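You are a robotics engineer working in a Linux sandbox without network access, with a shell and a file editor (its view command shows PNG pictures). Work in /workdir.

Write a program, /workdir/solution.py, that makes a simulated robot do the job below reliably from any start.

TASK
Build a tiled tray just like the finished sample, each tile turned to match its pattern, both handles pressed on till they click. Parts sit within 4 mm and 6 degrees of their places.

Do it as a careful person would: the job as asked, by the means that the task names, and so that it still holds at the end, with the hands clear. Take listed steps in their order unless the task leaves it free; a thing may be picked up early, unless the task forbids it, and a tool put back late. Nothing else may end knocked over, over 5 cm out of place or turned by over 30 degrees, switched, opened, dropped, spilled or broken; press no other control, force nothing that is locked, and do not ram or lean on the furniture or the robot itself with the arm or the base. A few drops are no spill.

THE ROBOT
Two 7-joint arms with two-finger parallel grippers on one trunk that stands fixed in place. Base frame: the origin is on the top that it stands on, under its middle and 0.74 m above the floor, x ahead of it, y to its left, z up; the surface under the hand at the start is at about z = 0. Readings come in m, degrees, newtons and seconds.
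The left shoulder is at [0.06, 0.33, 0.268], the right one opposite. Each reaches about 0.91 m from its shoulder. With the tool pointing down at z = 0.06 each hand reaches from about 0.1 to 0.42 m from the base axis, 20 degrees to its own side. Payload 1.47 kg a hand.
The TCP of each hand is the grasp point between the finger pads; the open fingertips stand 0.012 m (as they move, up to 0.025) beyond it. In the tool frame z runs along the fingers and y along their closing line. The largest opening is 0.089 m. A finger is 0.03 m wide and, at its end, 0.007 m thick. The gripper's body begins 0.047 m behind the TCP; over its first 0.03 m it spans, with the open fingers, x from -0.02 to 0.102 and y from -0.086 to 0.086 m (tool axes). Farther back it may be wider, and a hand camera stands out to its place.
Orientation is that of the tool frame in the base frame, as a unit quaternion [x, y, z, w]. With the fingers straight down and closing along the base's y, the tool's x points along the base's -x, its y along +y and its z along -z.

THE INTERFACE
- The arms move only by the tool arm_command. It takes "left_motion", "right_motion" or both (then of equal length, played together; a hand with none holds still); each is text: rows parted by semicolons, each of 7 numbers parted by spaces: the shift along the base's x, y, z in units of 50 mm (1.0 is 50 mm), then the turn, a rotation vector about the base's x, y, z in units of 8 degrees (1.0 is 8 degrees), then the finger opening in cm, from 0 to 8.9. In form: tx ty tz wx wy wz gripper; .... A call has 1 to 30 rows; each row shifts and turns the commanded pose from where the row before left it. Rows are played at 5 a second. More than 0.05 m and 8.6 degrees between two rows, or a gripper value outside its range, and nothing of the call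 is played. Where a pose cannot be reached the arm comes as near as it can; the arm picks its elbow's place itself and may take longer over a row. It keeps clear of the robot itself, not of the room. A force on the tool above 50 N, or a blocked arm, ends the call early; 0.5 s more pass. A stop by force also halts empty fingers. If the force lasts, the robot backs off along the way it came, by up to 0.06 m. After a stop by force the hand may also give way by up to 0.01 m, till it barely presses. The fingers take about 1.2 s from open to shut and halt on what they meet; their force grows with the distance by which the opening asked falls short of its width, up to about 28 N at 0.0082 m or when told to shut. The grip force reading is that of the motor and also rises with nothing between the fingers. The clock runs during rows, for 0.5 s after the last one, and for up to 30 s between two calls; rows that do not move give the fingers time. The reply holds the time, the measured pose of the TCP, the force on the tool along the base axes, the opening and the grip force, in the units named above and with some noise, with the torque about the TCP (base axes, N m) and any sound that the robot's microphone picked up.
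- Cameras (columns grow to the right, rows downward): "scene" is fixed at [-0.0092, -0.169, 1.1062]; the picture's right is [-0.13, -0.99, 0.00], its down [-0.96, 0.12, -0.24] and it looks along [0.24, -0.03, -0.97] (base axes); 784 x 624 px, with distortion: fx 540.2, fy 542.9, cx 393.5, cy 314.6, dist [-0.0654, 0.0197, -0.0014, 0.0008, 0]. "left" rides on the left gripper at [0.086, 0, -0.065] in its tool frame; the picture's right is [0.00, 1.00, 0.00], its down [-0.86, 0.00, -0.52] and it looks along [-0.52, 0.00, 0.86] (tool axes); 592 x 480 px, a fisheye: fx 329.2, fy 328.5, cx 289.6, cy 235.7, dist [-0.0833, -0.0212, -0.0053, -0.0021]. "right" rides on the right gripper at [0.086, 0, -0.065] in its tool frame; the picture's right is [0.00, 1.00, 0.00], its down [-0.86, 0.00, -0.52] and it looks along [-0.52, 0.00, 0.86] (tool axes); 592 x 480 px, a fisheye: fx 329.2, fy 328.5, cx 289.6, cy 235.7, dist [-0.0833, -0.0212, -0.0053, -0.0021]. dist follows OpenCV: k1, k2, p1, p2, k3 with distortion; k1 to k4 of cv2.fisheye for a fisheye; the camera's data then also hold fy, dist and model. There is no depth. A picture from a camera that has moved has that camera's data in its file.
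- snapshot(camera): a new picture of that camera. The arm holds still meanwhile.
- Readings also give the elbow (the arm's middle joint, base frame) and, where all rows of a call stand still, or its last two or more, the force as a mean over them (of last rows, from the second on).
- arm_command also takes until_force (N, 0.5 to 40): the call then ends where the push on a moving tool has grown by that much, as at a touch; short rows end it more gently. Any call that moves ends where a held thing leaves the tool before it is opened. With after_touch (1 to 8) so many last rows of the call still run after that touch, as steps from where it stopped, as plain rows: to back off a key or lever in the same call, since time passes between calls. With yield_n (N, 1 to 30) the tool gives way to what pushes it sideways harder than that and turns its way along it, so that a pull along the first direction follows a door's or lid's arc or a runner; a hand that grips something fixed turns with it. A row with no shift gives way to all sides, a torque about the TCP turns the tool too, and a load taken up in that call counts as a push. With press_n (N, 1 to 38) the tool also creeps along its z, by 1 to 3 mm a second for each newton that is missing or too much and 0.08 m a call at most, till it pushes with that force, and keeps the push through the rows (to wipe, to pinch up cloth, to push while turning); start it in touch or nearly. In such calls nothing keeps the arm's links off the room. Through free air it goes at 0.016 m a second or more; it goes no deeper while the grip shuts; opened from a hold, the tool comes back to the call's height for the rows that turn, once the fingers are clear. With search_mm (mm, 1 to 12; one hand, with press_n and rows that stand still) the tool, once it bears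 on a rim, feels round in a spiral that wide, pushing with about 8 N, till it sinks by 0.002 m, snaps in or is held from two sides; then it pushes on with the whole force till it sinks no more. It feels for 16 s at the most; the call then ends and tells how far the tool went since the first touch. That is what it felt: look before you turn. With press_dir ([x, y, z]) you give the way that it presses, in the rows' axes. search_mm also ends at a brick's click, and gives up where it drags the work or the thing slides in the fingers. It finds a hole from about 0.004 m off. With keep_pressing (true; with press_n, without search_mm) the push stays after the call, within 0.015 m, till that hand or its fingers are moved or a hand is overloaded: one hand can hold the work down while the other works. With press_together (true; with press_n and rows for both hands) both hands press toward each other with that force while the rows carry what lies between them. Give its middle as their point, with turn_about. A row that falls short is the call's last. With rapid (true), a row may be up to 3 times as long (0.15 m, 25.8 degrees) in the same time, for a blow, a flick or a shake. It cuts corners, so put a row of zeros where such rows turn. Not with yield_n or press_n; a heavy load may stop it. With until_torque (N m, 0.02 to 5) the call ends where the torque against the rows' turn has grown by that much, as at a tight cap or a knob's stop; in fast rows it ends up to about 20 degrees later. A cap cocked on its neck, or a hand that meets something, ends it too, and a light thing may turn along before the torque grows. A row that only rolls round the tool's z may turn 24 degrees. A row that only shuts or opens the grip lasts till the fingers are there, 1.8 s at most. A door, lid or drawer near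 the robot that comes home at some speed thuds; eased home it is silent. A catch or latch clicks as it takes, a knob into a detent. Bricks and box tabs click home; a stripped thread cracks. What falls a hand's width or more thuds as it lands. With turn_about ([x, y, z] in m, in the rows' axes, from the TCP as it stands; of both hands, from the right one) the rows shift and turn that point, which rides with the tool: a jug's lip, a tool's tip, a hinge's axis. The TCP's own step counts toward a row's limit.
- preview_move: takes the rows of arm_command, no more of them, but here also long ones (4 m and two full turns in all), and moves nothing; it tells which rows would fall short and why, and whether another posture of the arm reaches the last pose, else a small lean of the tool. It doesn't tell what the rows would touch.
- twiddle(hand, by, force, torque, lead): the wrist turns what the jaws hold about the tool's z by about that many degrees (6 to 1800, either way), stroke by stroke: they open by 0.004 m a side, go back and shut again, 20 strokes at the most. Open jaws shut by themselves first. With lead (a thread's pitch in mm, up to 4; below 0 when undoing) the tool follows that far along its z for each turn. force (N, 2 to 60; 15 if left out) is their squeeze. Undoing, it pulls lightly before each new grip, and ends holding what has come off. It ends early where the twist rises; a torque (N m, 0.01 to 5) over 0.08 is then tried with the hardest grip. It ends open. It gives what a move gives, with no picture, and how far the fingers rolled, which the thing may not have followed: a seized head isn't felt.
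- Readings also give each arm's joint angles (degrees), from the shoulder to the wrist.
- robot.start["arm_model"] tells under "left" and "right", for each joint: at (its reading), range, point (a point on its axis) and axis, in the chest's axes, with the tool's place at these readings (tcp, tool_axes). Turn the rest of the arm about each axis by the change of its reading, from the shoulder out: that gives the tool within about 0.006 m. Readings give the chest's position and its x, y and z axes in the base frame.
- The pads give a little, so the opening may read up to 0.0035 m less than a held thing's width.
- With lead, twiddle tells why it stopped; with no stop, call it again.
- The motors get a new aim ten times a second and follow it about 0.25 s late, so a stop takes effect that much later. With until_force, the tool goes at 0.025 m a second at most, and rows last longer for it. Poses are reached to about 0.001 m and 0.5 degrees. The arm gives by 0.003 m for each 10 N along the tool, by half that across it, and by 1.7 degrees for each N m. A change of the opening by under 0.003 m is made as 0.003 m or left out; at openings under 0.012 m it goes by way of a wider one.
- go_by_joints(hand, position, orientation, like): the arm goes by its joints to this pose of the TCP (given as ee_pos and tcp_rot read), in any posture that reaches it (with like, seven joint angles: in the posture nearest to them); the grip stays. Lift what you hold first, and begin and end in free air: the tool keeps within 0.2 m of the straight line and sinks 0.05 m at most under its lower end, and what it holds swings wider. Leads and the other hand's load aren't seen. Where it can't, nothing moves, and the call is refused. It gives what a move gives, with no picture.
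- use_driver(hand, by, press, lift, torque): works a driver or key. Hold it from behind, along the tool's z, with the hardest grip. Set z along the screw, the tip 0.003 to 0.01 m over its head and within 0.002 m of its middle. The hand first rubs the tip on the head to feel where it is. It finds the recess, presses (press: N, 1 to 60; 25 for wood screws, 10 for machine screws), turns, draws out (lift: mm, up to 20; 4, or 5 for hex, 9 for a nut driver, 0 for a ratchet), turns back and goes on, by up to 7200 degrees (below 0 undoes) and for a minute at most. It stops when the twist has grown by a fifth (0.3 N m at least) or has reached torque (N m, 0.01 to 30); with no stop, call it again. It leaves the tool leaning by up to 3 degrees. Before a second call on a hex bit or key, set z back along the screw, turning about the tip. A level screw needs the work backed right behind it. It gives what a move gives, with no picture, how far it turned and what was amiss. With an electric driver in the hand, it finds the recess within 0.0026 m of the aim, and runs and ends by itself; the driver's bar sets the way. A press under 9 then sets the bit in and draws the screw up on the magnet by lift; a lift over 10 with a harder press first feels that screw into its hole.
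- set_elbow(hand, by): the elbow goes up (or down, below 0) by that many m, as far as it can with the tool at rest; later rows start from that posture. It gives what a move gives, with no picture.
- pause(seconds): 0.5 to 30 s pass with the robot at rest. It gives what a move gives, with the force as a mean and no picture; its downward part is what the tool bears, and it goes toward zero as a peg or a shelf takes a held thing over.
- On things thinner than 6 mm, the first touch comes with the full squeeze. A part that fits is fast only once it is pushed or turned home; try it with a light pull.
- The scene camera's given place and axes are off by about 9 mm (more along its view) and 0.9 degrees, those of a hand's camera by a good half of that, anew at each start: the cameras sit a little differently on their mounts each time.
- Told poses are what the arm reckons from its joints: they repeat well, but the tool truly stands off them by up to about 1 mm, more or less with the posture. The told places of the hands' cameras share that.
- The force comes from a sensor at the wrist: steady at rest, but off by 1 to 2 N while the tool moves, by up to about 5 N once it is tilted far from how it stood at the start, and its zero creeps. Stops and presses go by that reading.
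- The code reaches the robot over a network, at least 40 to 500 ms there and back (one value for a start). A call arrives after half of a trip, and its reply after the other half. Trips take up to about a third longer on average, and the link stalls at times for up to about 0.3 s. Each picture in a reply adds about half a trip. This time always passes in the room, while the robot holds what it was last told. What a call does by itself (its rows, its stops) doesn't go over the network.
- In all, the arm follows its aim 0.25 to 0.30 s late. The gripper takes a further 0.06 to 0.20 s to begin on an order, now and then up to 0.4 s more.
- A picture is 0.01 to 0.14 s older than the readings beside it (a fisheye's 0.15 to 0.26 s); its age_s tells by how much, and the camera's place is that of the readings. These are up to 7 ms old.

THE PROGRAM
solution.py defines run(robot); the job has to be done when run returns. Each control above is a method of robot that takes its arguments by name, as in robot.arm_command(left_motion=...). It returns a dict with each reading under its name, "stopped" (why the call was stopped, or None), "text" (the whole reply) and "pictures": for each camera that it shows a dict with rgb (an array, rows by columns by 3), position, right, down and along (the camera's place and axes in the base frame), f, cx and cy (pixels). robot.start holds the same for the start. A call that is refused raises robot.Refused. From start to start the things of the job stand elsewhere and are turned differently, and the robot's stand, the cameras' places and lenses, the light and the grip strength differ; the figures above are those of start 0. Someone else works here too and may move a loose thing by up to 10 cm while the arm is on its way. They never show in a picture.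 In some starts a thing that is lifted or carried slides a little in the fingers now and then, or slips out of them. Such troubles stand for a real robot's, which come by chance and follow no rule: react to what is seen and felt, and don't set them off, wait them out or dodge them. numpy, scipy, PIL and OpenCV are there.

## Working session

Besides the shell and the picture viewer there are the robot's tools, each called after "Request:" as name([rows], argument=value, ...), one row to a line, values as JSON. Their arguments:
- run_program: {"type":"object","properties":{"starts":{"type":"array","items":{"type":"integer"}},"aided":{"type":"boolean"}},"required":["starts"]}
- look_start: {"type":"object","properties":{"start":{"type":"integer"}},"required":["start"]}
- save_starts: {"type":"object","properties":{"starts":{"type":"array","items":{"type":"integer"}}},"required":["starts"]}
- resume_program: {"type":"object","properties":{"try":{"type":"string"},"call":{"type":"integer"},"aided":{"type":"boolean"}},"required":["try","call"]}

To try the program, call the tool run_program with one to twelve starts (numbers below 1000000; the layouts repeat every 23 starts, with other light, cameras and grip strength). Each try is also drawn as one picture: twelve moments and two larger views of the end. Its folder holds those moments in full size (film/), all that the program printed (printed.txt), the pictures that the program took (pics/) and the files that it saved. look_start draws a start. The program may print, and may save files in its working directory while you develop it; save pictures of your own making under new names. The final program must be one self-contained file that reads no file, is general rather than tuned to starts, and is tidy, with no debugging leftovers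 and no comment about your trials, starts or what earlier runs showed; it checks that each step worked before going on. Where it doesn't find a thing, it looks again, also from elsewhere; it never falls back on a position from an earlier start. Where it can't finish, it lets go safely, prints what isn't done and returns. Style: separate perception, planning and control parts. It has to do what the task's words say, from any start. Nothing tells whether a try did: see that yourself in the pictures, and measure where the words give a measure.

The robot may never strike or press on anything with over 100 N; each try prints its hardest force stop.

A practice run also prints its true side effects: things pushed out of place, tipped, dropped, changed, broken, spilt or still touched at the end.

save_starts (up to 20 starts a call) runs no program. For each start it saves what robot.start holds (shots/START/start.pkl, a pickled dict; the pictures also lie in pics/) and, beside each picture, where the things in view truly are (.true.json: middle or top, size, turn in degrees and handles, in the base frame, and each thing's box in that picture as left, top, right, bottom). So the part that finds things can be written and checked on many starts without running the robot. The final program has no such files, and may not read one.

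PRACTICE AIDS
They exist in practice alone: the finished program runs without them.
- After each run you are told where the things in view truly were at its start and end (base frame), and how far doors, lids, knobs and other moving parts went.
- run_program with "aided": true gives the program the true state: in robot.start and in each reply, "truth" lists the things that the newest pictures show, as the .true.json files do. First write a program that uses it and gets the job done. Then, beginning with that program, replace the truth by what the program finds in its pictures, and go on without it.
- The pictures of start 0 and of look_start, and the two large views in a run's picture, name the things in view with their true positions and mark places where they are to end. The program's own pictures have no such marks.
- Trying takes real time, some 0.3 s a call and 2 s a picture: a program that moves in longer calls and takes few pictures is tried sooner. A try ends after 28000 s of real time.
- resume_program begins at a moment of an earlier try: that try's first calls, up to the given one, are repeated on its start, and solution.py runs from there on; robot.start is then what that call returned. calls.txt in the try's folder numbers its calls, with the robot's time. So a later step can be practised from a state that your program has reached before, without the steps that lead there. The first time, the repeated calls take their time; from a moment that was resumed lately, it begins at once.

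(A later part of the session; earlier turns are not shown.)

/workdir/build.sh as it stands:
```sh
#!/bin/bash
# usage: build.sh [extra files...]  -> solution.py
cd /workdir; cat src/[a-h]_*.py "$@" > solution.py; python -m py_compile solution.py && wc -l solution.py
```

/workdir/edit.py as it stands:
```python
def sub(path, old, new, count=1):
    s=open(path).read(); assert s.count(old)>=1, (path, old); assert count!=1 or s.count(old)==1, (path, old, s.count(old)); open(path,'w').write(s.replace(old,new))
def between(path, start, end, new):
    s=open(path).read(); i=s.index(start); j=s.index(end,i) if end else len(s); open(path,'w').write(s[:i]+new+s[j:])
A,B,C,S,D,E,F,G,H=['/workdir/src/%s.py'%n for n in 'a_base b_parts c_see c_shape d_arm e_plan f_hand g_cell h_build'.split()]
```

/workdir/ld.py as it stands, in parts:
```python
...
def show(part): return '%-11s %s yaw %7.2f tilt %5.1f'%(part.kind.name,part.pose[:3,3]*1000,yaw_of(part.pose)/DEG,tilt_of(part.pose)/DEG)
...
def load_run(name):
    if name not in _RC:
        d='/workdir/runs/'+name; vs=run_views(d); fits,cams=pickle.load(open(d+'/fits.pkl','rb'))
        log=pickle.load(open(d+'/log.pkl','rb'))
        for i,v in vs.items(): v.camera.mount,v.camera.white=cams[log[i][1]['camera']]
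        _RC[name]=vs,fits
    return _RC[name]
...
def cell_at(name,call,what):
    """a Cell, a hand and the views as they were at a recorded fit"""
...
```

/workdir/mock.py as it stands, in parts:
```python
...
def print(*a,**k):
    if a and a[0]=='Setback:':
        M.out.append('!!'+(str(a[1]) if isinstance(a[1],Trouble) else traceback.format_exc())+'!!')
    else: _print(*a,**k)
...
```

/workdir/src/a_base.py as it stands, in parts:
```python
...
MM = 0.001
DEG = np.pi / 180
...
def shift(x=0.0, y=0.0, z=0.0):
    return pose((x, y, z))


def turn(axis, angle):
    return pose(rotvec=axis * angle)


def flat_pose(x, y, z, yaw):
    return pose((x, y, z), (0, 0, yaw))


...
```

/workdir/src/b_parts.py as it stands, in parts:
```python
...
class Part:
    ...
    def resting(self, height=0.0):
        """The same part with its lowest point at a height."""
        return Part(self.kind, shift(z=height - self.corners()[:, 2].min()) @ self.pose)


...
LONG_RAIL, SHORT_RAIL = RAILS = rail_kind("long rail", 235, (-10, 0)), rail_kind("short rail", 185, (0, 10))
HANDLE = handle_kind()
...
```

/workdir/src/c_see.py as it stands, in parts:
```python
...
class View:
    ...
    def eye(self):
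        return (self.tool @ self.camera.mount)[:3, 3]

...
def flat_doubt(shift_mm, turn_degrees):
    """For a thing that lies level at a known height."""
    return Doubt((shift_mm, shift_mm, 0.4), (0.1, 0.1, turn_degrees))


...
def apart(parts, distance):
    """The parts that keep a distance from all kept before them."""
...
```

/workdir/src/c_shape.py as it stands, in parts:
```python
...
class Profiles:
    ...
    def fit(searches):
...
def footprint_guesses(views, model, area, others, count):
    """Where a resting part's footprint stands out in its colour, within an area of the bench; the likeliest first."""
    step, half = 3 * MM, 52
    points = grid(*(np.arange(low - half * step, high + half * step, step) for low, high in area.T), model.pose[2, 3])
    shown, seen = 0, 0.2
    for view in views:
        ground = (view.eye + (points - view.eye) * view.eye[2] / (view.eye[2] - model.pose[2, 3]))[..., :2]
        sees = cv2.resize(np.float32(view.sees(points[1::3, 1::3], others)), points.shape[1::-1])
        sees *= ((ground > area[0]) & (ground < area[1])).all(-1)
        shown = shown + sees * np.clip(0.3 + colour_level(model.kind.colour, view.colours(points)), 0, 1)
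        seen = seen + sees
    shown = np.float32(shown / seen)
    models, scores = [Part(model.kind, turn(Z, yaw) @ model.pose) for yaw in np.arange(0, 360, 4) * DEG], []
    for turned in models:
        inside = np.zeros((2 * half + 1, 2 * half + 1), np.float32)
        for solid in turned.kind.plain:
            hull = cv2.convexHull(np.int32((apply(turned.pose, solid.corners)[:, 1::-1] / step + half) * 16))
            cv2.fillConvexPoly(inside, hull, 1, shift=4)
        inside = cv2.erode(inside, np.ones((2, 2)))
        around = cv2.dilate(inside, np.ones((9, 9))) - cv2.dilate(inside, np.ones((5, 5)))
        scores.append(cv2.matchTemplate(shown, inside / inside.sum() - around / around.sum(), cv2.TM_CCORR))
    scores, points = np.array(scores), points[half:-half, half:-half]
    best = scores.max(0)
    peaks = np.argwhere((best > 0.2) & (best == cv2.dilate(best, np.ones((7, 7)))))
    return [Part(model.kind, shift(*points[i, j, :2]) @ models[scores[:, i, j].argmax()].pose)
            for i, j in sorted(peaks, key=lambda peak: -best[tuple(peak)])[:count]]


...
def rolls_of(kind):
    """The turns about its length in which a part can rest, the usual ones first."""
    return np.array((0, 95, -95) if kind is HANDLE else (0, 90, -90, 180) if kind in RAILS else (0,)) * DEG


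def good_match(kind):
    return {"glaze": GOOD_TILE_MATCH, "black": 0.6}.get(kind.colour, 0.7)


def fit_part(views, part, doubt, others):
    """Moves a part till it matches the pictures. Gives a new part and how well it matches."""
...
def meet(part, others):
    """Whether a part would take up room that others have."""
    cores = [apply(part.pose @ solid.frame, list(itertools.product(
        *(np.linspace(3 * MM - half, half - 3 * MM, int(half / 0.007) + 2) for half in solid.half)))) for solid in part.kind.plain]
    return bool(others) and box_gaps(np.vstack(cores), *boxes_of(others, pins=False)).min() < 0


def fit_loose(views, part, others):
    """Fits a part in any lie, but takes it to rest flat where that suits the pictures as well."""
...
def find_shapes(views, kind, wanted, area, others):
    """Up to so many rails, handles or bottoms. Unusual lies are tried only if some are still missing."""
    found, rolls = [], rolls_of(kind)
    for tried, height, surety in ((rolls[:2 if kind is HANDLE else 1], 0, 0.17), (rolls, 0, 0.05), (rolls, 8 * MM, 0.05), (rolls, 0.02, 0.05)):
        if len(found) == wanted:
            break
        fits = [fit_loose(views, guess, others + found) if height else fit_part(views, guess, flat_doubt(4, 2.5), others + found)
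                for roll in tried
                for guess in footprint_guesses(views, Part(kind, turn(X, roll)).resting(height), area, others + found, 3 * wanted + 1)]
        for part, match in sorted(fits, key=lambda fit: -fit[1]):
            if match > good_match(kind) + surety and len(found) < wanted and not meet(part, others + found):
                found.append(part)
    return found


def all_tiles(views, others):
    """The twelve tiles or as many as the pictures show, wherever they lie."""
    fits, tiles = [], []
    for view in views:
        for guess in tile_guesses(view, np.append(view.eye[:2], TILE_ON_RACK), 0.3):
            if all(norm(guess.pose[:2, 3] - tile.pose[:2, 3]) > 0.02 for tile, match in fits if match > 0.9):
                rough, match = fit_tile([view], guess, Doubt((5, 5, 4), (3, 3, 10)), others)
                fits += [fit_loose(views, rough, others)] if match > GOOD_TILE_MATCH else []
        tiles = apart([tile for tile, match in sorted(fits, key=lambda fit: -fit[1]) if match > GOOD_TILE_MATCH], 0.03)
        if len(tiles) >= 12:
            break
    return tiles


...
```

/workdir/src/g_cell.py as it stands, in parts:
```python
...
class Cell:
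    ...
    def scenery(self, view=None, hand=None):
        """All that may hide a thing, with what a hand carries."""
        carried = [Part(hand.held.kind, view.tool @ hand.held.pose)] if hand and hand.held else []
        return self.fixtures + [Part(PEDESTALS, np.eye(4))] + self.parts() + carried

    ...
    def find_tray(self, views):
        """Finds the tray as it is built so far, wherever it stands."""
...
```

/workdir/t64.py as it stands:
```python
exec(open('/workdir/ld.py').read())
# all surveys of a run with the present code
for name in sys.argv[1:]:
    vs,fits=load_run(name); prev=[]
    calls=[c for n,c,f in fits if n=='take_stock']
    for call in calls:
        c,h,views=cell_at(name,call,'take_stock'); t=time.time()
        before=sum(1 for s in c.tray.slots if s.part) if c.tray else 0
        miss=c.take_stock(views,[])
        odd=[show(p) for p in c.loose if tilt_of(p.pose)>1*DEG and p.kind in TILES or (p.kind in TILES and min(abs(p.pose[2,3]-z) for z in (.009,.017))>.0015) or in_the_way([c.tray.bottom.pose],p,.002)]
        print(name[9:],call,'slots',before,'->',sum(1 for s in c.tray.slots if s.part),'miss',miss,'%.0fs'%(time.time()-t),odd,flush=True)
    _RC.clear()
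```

View /workdir/view/a.jpg

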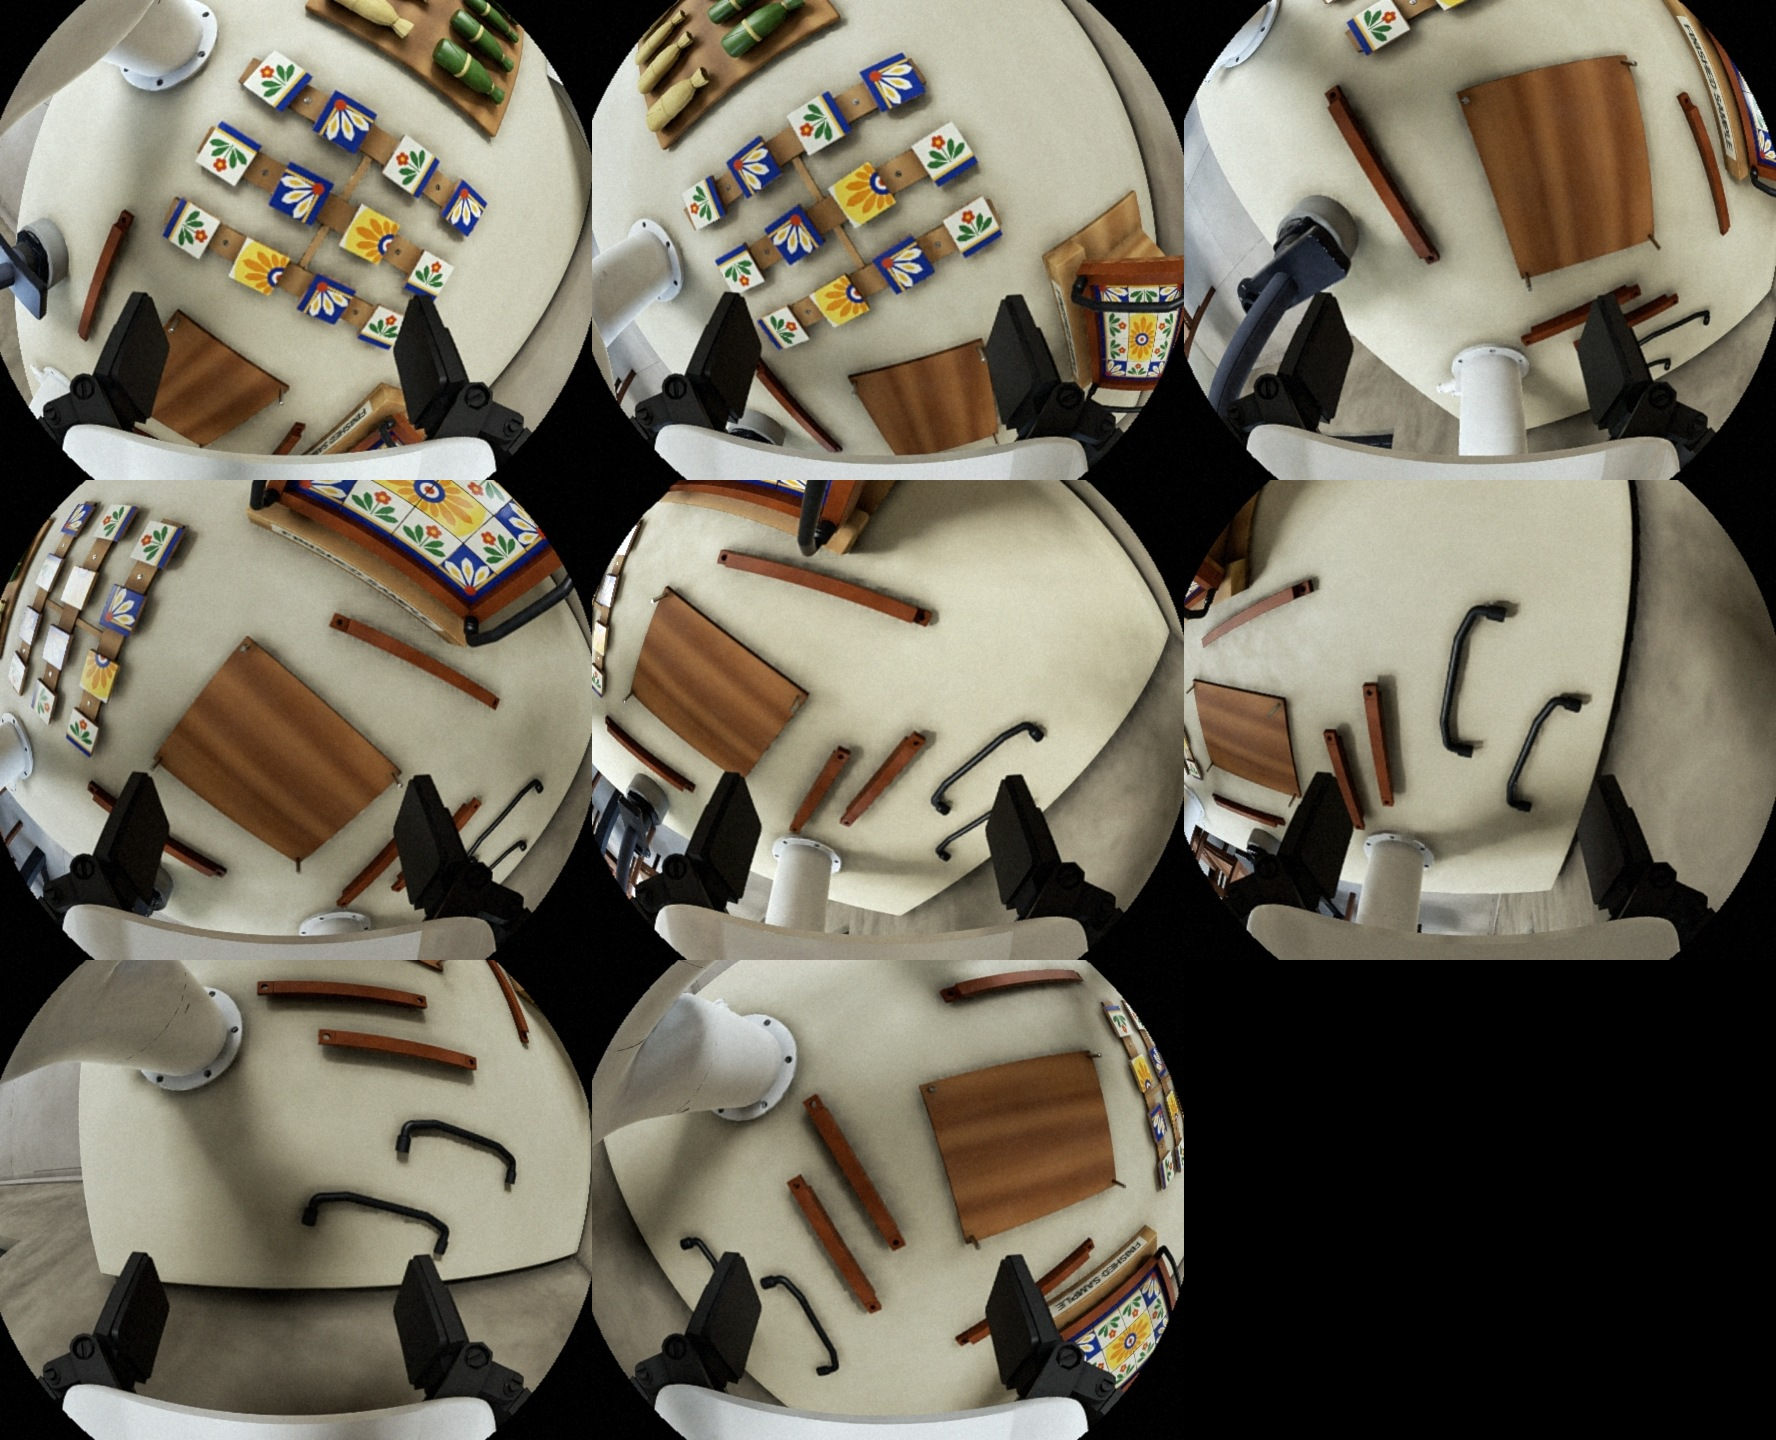

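```bash
cd /workdir; cat > t65.py <<'E'
exec(open('/workdir/ld.py').read())
vs,fits=load_run('016_start42')
calls=[c for n,c,f in fits if n=='take_stock'][:2]; print(calls)
ims=[]
for call in calls:
    c,h,views=cell_at('016_start42',call,'take_stock')
    c.loose=[]; c.find_tray(views); others=c.scenery()
    for roll in (0,90,-90,180):
        gs=footprint_guesses(views, Part(LONG_RAIL, turn(X, roll*DEG)).resting(0), c.area, others, 7)
        for g in gs:
            p,m=fit_part(views,g,flat_doubt(4,2.5),others)
            if m>.4: print(call,roll,show(g),'->',show(p),'%.2f'%m)
    rails=[Part(LONG_RAIL,flat_pose(.48486,-.16842,.00966,98.69*DEG)),Part(LONG_RAIL,flat_pose(.11276,.01314,.00962,85.57*DEG))]
    for r in rails:
        p,m=fit_part(views,r,flat_doubt(2,1),others); print('true',show(p),m,[round(fit_part([v],p,flat_doubt(1,.5),others)[1],2) for v in views])
E
python t65.py
```

```text
[34, 50]
34 0 long rail   [113.    11.38  10.  ] yaw   84.00 tilt   0.0 -> long rail   [112.76  13.14   9.62] yaw   85.57 tilt   0.0 1.00
34 90 long rail   [113.    14.38   8.  ] yaw  -96.00 tilt  90.0 -> long rail   [113.06  12.75   8.28] yaw  -94.49 tilt  90.0 0.76
34 90 long rail   [ 485.   -168.62    8.  ] yaw  100.00 tilt  90.0 -> long rail   [ 485.82 -167.82    8.14] yaw   98.79 tilt  90.0 0.73
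34 -90 long rail   [113.    14.38   8.  ] yaw   84.00 tilt  90.0 -> long rail   [113.06  12.75   8.28] yaw   85.51 tilt  90.0 0.76
34 -90 long rail   [ 485.   -168.62    8.  ] yaw  -80.00 tilt  90.0 -> long rail   [ 485.82 -167.82    8.14] yaw  -81.21 tilt  90.0 0.73
34 180 long rail   [113.    11.38  10.  ] yaw   84.00 tilt 180.0 -> long rail   [112.66  11.75   9.4 ] yaw   85.59 tilt 180.0 0.60
34 180 long rail   [ 209.   -285.62   10.  ] yaw    0.00 tilt 180.0 -> long rail   [ 205.33 -282.02    9.82] yaw    0.21 tilt 180.0 0.63
34 180 long rail   [ 212.   -285.62   10.  ] yaw    0.00 tilt 180.0 -> long rail   [ 205.4  -282.02    9.82] yaw    0.22 tilt 180.0 0.61
34 180 long rail   [ 215.   -285.62   10.  ] yaw    0.00 tilt 180.0 -> long rail   [ 205.44 -282.02    9.81] yaw    0.22 tilt 180.0 0.59
true long rail   [ 484.98 -167.75   10.03] yaw   98.60 tilt   0.0 0.9979084032257352 [0.0, 0.0, np.float64(1.0), np.float64(1.0), np.float64(1.0), np.float64(0.98), 0.0, np.float64(1.0)]
true long rail   [112.62  13.16   9.3 ] yaw   85.57 tilt   0.0 0.9999999999999998 [np.float64(1.0), 0.0, np.float64(1.0), np.float64(1.0), np.float64(1.0), np.float64(1.0), 0.0, np.float64(1.0)]
50 0 long rail   [ 485.   -171.62   10.  ] yaw  100.00 tilt   0.0 -> long rail   [ 484.86 -168.42    9.66] yaw   98.69 tilt   0.0 1.00
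50 0 long rail   [ 311.   -348.62   10.  ] yaw  176.00 tilt   0.0 -> long rail   [ 317.77 -345.8     9.69] yaw  177.98 tilt   0.0 0.40
50 90 long rail   [ 485.   -168.62    8.  ] yaw  100.00 tilt  90.0 -> long rail   [ 484.02 -167.77    8.1 ] yaw   98.89 tilt  90.0 0.62
50 90 long rail   [113.    11.38   8.  ] yaw  -96.00 tilt  90.0 -> long rail   [113.15  12.69   8.16] yaw  -94.58 tilt  90.0 0.84
50 90 long rail   [218.   -72.62   8.  ] yaw   80.00 tilt  90.0 -> long rail   [217.01 -67.08   7.69] yaw   79.45 tilt  90.0 0.60
50 -90 long rail   [ 485.   -168.62    8.  ] yaw  -80.00 tilt  90.0 -> long rail   [ 484.02 -167.77    8.1 ] yaw  -81.11 tilt  90.0 0.62
50 -90 long rail   [113.    11.38   8.  ] yaw   84.00 tilt  90.0 -> long rail   [113.15  12.69   8.16] yaw   85.42 tilt  90.0 0.84
50 -90 long rail   [218.   -72.62   8.  ] yaw -100.00 tilt  90.0 -> long rail   [217.01 -67.08   7.69] yaw -100.55 tilt  90.0 0.60
50 180 long rail   [ 485.   -171.62   10.  ] yaw  100.00 tilt 180.0 -> long rail   [ 484.71 -168.19    9.57] yaw   98.81 tilt 180.0 0.70
50 180 long rail   [ 272.   -345.62   10.  ] yaw  176.00 tilt 180.0 -> long rail   [ 267.73 -343.77    9.31] yaw  177.93 tilt 180.0 0.51
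50 180 long rail   [ 311.   -348.62   10.  ] yaw  176.00 tilt 180.0 -> long rail   [ 317.24 -345.64    9.37] yaw  177.90 tilt 180.0 0.56
50 180 long rail   [ 209.   -285.62   10.  ] yaw    0.00 tilt 180.0 -> long rail   [ 205.22 -282.29    9.74] yaw   -0.32 tilt 180.0 0.69
50 180 long rail   [ 215.   -285.62   10.  ] yaw    0.00 tilt 180.0 -> long rail   [ 205.37 -282.25    9.7 ] yaw   -0.32 tilt 180.0 0.65
50 180 long rail   [ 218.   -285.62   10.  ] yaw    0.00 tilt 180.0 -> long rail   [ 205.51 -282.24    9.69] yaw   -0.32 tilt 180.0 0.63
true long rail   [ 484.86 -167.87    9.33] yaw   98.71 tilt   0.0 0.9999999999999998 [0.0, 0.0, 0.0, np.float64(1.0), np.float64(1.0), np.float64(1.0), 0.0, np.float64(1.0)]
true long rail   [113.28  12.62   9.36] yaw   85.43 tilt   0.0 1.0 [np.float64(1.0), 0.0, np.float64(1.0), np.float64(1.0), np.float64(1.0), 0.0, 0.0, np.float64(1.0)]
```

```bash
cd /workdir; cat > t65.py <<'E'
exec(open('/workdir/ld.py').read())
vs,fits=load_run('016_start42')
for call in (34,50):
    c,h,views=cell_at('016_start42',call,'take_stock')
    c.loose=[]; c.find_tray(views); others=c.scenery(); t=time.time()
    gs=footprint_guesses(views, Part(LONG_RAIL, np.eye(4)).resting(0), c.area, others, 16)
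    print(call,time.time()-t); 
    for g in gs: t=time.time(); print('  ',show(g),'%.2f %.2fs'%(fit_part(views,g,flat_doubt(4,2.5),others)[1],time.time()-t))
E
python t65.py
```

```text
34 0.37508511543273926
   long rail   [ 290.   -345.62   10.  ] yaw  176.00 tilt   0.0 0.12 0.28s
   long rail   [113.    11.38  10.  ] yaw   84.00 tilt   0.0 1.00 0.11s
   long rail   [ 209.   -285.62   10.  ] yaw    0.00 tilt   0.0 0.31 0.28s
   long rail   [ 212.   -285.62   10.  ] yaw    0.00 tilt   0.0 0.31 0.30s
   long rail   [ 215.   -285.62   10.  ] yaw    0.00 tilt   0.0 0.30 0.31s
   long rail   [ 224.   -285.62   10.  ] yaw    0.00 tilt   0.0 0.12 0.29s
   long rail   [ 227.   -285.62   10.  ] yaw    0.00 tilt   0.0 0.12 0.29s
   long rail   [ 230.   -285.62   10.  ] yaw    0.00 tilt   0.0 0.17 0.29s
   long rail   [ 233.   -285.62   10.  ] yaw    0.00 tilt   0.0 0.17 0.30s
   long rail   [ 236.   -285.62   10.  ] yaw    0.00 tilt   0.0 0.17 0.32s
   long rail   [ 239.   -285.62   10.  ] yaw    0.00 tilt   0.0 0.17 0.30s
   long rail   [ 482.   -168.62   10.  ] yaw  100.00 tilt   0.0 1.00 0.10s
   long rail   [218.   -69.62  10.  ] yaw   80.00 tilt   0.0 0.44 0.34s
   long rail   [ 269.   -186.62   10.  ] yaw  168.00 tilt   0.0 0.00 0.27s
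   long rail   [ 296.   -192.62   10.  ] yaw  168.00 tilt   0.0 0.03 0.29s
   long rail   [ 284.   -189.62   10.  ] yaw  168.00 tilt   0.0 0.01 0.29s
50 0.361053466796875
   long rail   [ 485.   -171.62   10.  ] yaw  100.00 tilt   0.0 1.00 0.08s
   long rail   [ 272.   -345.62   10.  ] yaw  176.00 tilt   0.0 0.32 0.22s
   long rail   [ 311.   -348.62   10.  ] yaw  176.00 tilt   0.0 0.40 0.20s
   long rail   [ 209.   -285.62   10.  ] yaw    0.00 tilt   0.0 0.21 0.23s
   long rail   [ 215.   -285.62   10.  ] yaw    0.00 tilt   0.0 0.21 0.24s
   long rail   [ 218.   -285.62   10.  ] yaw    0.00 tilt   0.0 0.05 0.24s
   long rail   [ 221.   -285.62   10.  ] yaw    0.00 tilt   0.0 0.05 0.24s
   long rail   [ 224.   -285.62   10.  ] yaw    0.00 tilt   0.0 0.05 0.25s
   long rail   [ 227.   -285.62   10.  ] yaw    0.00 tilt   0.0 0.03 0.26s
   long rail   [ 230.   -285.62   10.  ] yaw    0.00 tilt   0.0 0.07 0.25s
   long rail   [ 233.   -285.62   10.  ] yaw    0.00 tilt   0.0 0.07 0.26s
   long rail   [ 236.   -285.62   10.  ] yaw    0.00 tilt   0.0 0.07 0.25s
   long rail   [ 239.   -285.62   10.  ] yaw    0.00 tilt   0.0 0.07 0.23s
   long rail   [ 242.   -285.62   10.  ] yaw    0.00 tilt   0.0 0.07 0.25s
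   long rail   [ 251.   -285.62   10.  ] yaw    0.00 tilt   0.0 0.38 0.24s
   long rail   [113.     5.38  10.  ] yaw   84.00 tilt   0.0 1.00 0.09s
```

```bash
cd /workdir; cat > x7.py <<'E'
exec(open('edit.py').read())
sub(S,'''    return [Part(model.kind, shift(*points[i, j, :2]) @ models[scores[:, i, j].argmax()].pose)
            for i, j in sorted(peaks, key=lambda peak: -best[tuple(peak)])[:count]]''','''    return apart([Part(model.kind, shift(*points[i, j, :2]) @ models[scores[:, i, j].argmax()].pose)
                  for i, j in sorted(peaks, key=lambda peak: -best[tuple(peak)])[:20 * count]], 0.015)[:count]''')
between(S,"    found, rolls = [], rolls_of(kind)\n","def all_tiles(",'''    found, rolls = [], rolls_of(kind)
    usual = rolls[:2 if kind is HANDLE else 1]
    for tried, height, surety in ((usual, 0, 0.17), (rolls, 0, 0.05), (rolls, 8 * MM, 0.05), (rolls, 0.02, 0.05)):
        if len(found) == wanted:
            break
        around, models = others + found, [Part(kind, turn(X, roll)).resting(height) for roll in tried]
        fits = [fit_loose(views, guess, around) if height else fit_part(views, guess, flat_doubt(4, 2.5), around)
                for model in models for guess in footprint_guesses(views, model, area, around, 3 * wanted + 4)]
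        for part, match in sorted(fits, key=lambda fit: -fit[1]):
            if match > good_match(kind) + surety and len(found) < wanted and not meet(part, others + found):
                found.append(part)
    return found


''')
E
python x7.py; sed -i 's/    for call in calls:/    for call in calls[:int(os.environ.get("N",99))]:/; s/,odd,flush=True/,odd,[round(tilt_of(p.pose)\/DEG) for p in c.loose if p.kind not in TILES],flush=True/' t64.py; (N=3 timeout 400 python t64.py 016_start42 016_start32 016_start18 016_start23 > o1.txt 2>&1 &) ; N=3 timeout 400 python t64.py 016_start7 010_start1 010_start2 010_start11 > o2.txt 2>&1; sleep 10; cut -c1-260 o1.txt o2.txt
```

```text
42 34 slots 0 -> 0 miss [] 20s [] [0, 0, 0, 0, 95, 95]
42 50 slots 0 -> 0 miss [] 16s [] [0, 0, 0, 0, 95, 95]
42 116 slots 1 -> 1 miss [] 16s ['border tile [205.36 338.83  15.42] yaw   -8.75 tilt   0.1'] [0, 0, 0, 95, 95]
7 34 slots 0 -> 0 miss [] 21s [] [0, 0, 0, 0, 95, 95]
7 295 slots 11 -> 11 miss [] 18s ['flower tile [292.53  52.4   22.24] yaw   22.57 tilt  11.8'] [0, 0, 95, 95]
7 325 slots 11 -> 11 miss [] 19s ['flower tile [288.45  51.52  22.23] yaw   24.18 tilt  11.1'] [0, 0, 95, 95]
```

```bash
cd /workdir; pgrep -af t64; free -m; for r in 016_start32 010_start1 010_start2 016_start23; do N=2 timeout 130 python t64.py $r 2>&1 | cut -c1-260; done
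```

```text
               total        used        free      shared  buff/cache   available
Mem:            3984         279        3798          13          61        3705
Swap:              0           0           0
32 34 slots 0 -> 0 miss [] 18s [] [0, 0, 0, 0, 95, 0]
32 334 slots 13 -> 13 miss [] 16s [] [0, 0, 95, 0]
1 31 slots 0 -> 0 miss [] 18s [] [0, 0, 0, 0, 95, 95]
1 162 slots 3 -> 3 miss [] 16s [] [0, 95, 95]
2 31 slots 0 -> 0 miss [] 19s [] [0, 0, 0, 0, 0, 95]
2 57 slots 0 -> 0 miss [] 17s [] [0, 0, 0, 0, 0, 95]
23 35 slots 0 -> 0 miss [] 17s ['border tile [202.38 -56.31  15.2 ] yaw   89.13 tilt   0.1'] [0, 0, 0, 0, 95, 0]
23 103 slots 1 -> 1 miss [] 18s [] [0, 0, 0, 95, 0]
```

```bash
cd /workdir; ./build.sh dev.py; python mock.py 7 | cut -c1-200; rm -rf src_018; cp -r src src_018; cp solution.py sol_018.py
```

```text
2405 solution.py
 7 ry 0.35 cal7 l SLIDE[4. 0.] l C cal7 B B C C B B/14 C B/14 F F B/14 > > > s > > > s h <> <> h <> <> P P | calls 417 high 0.22 27s
```

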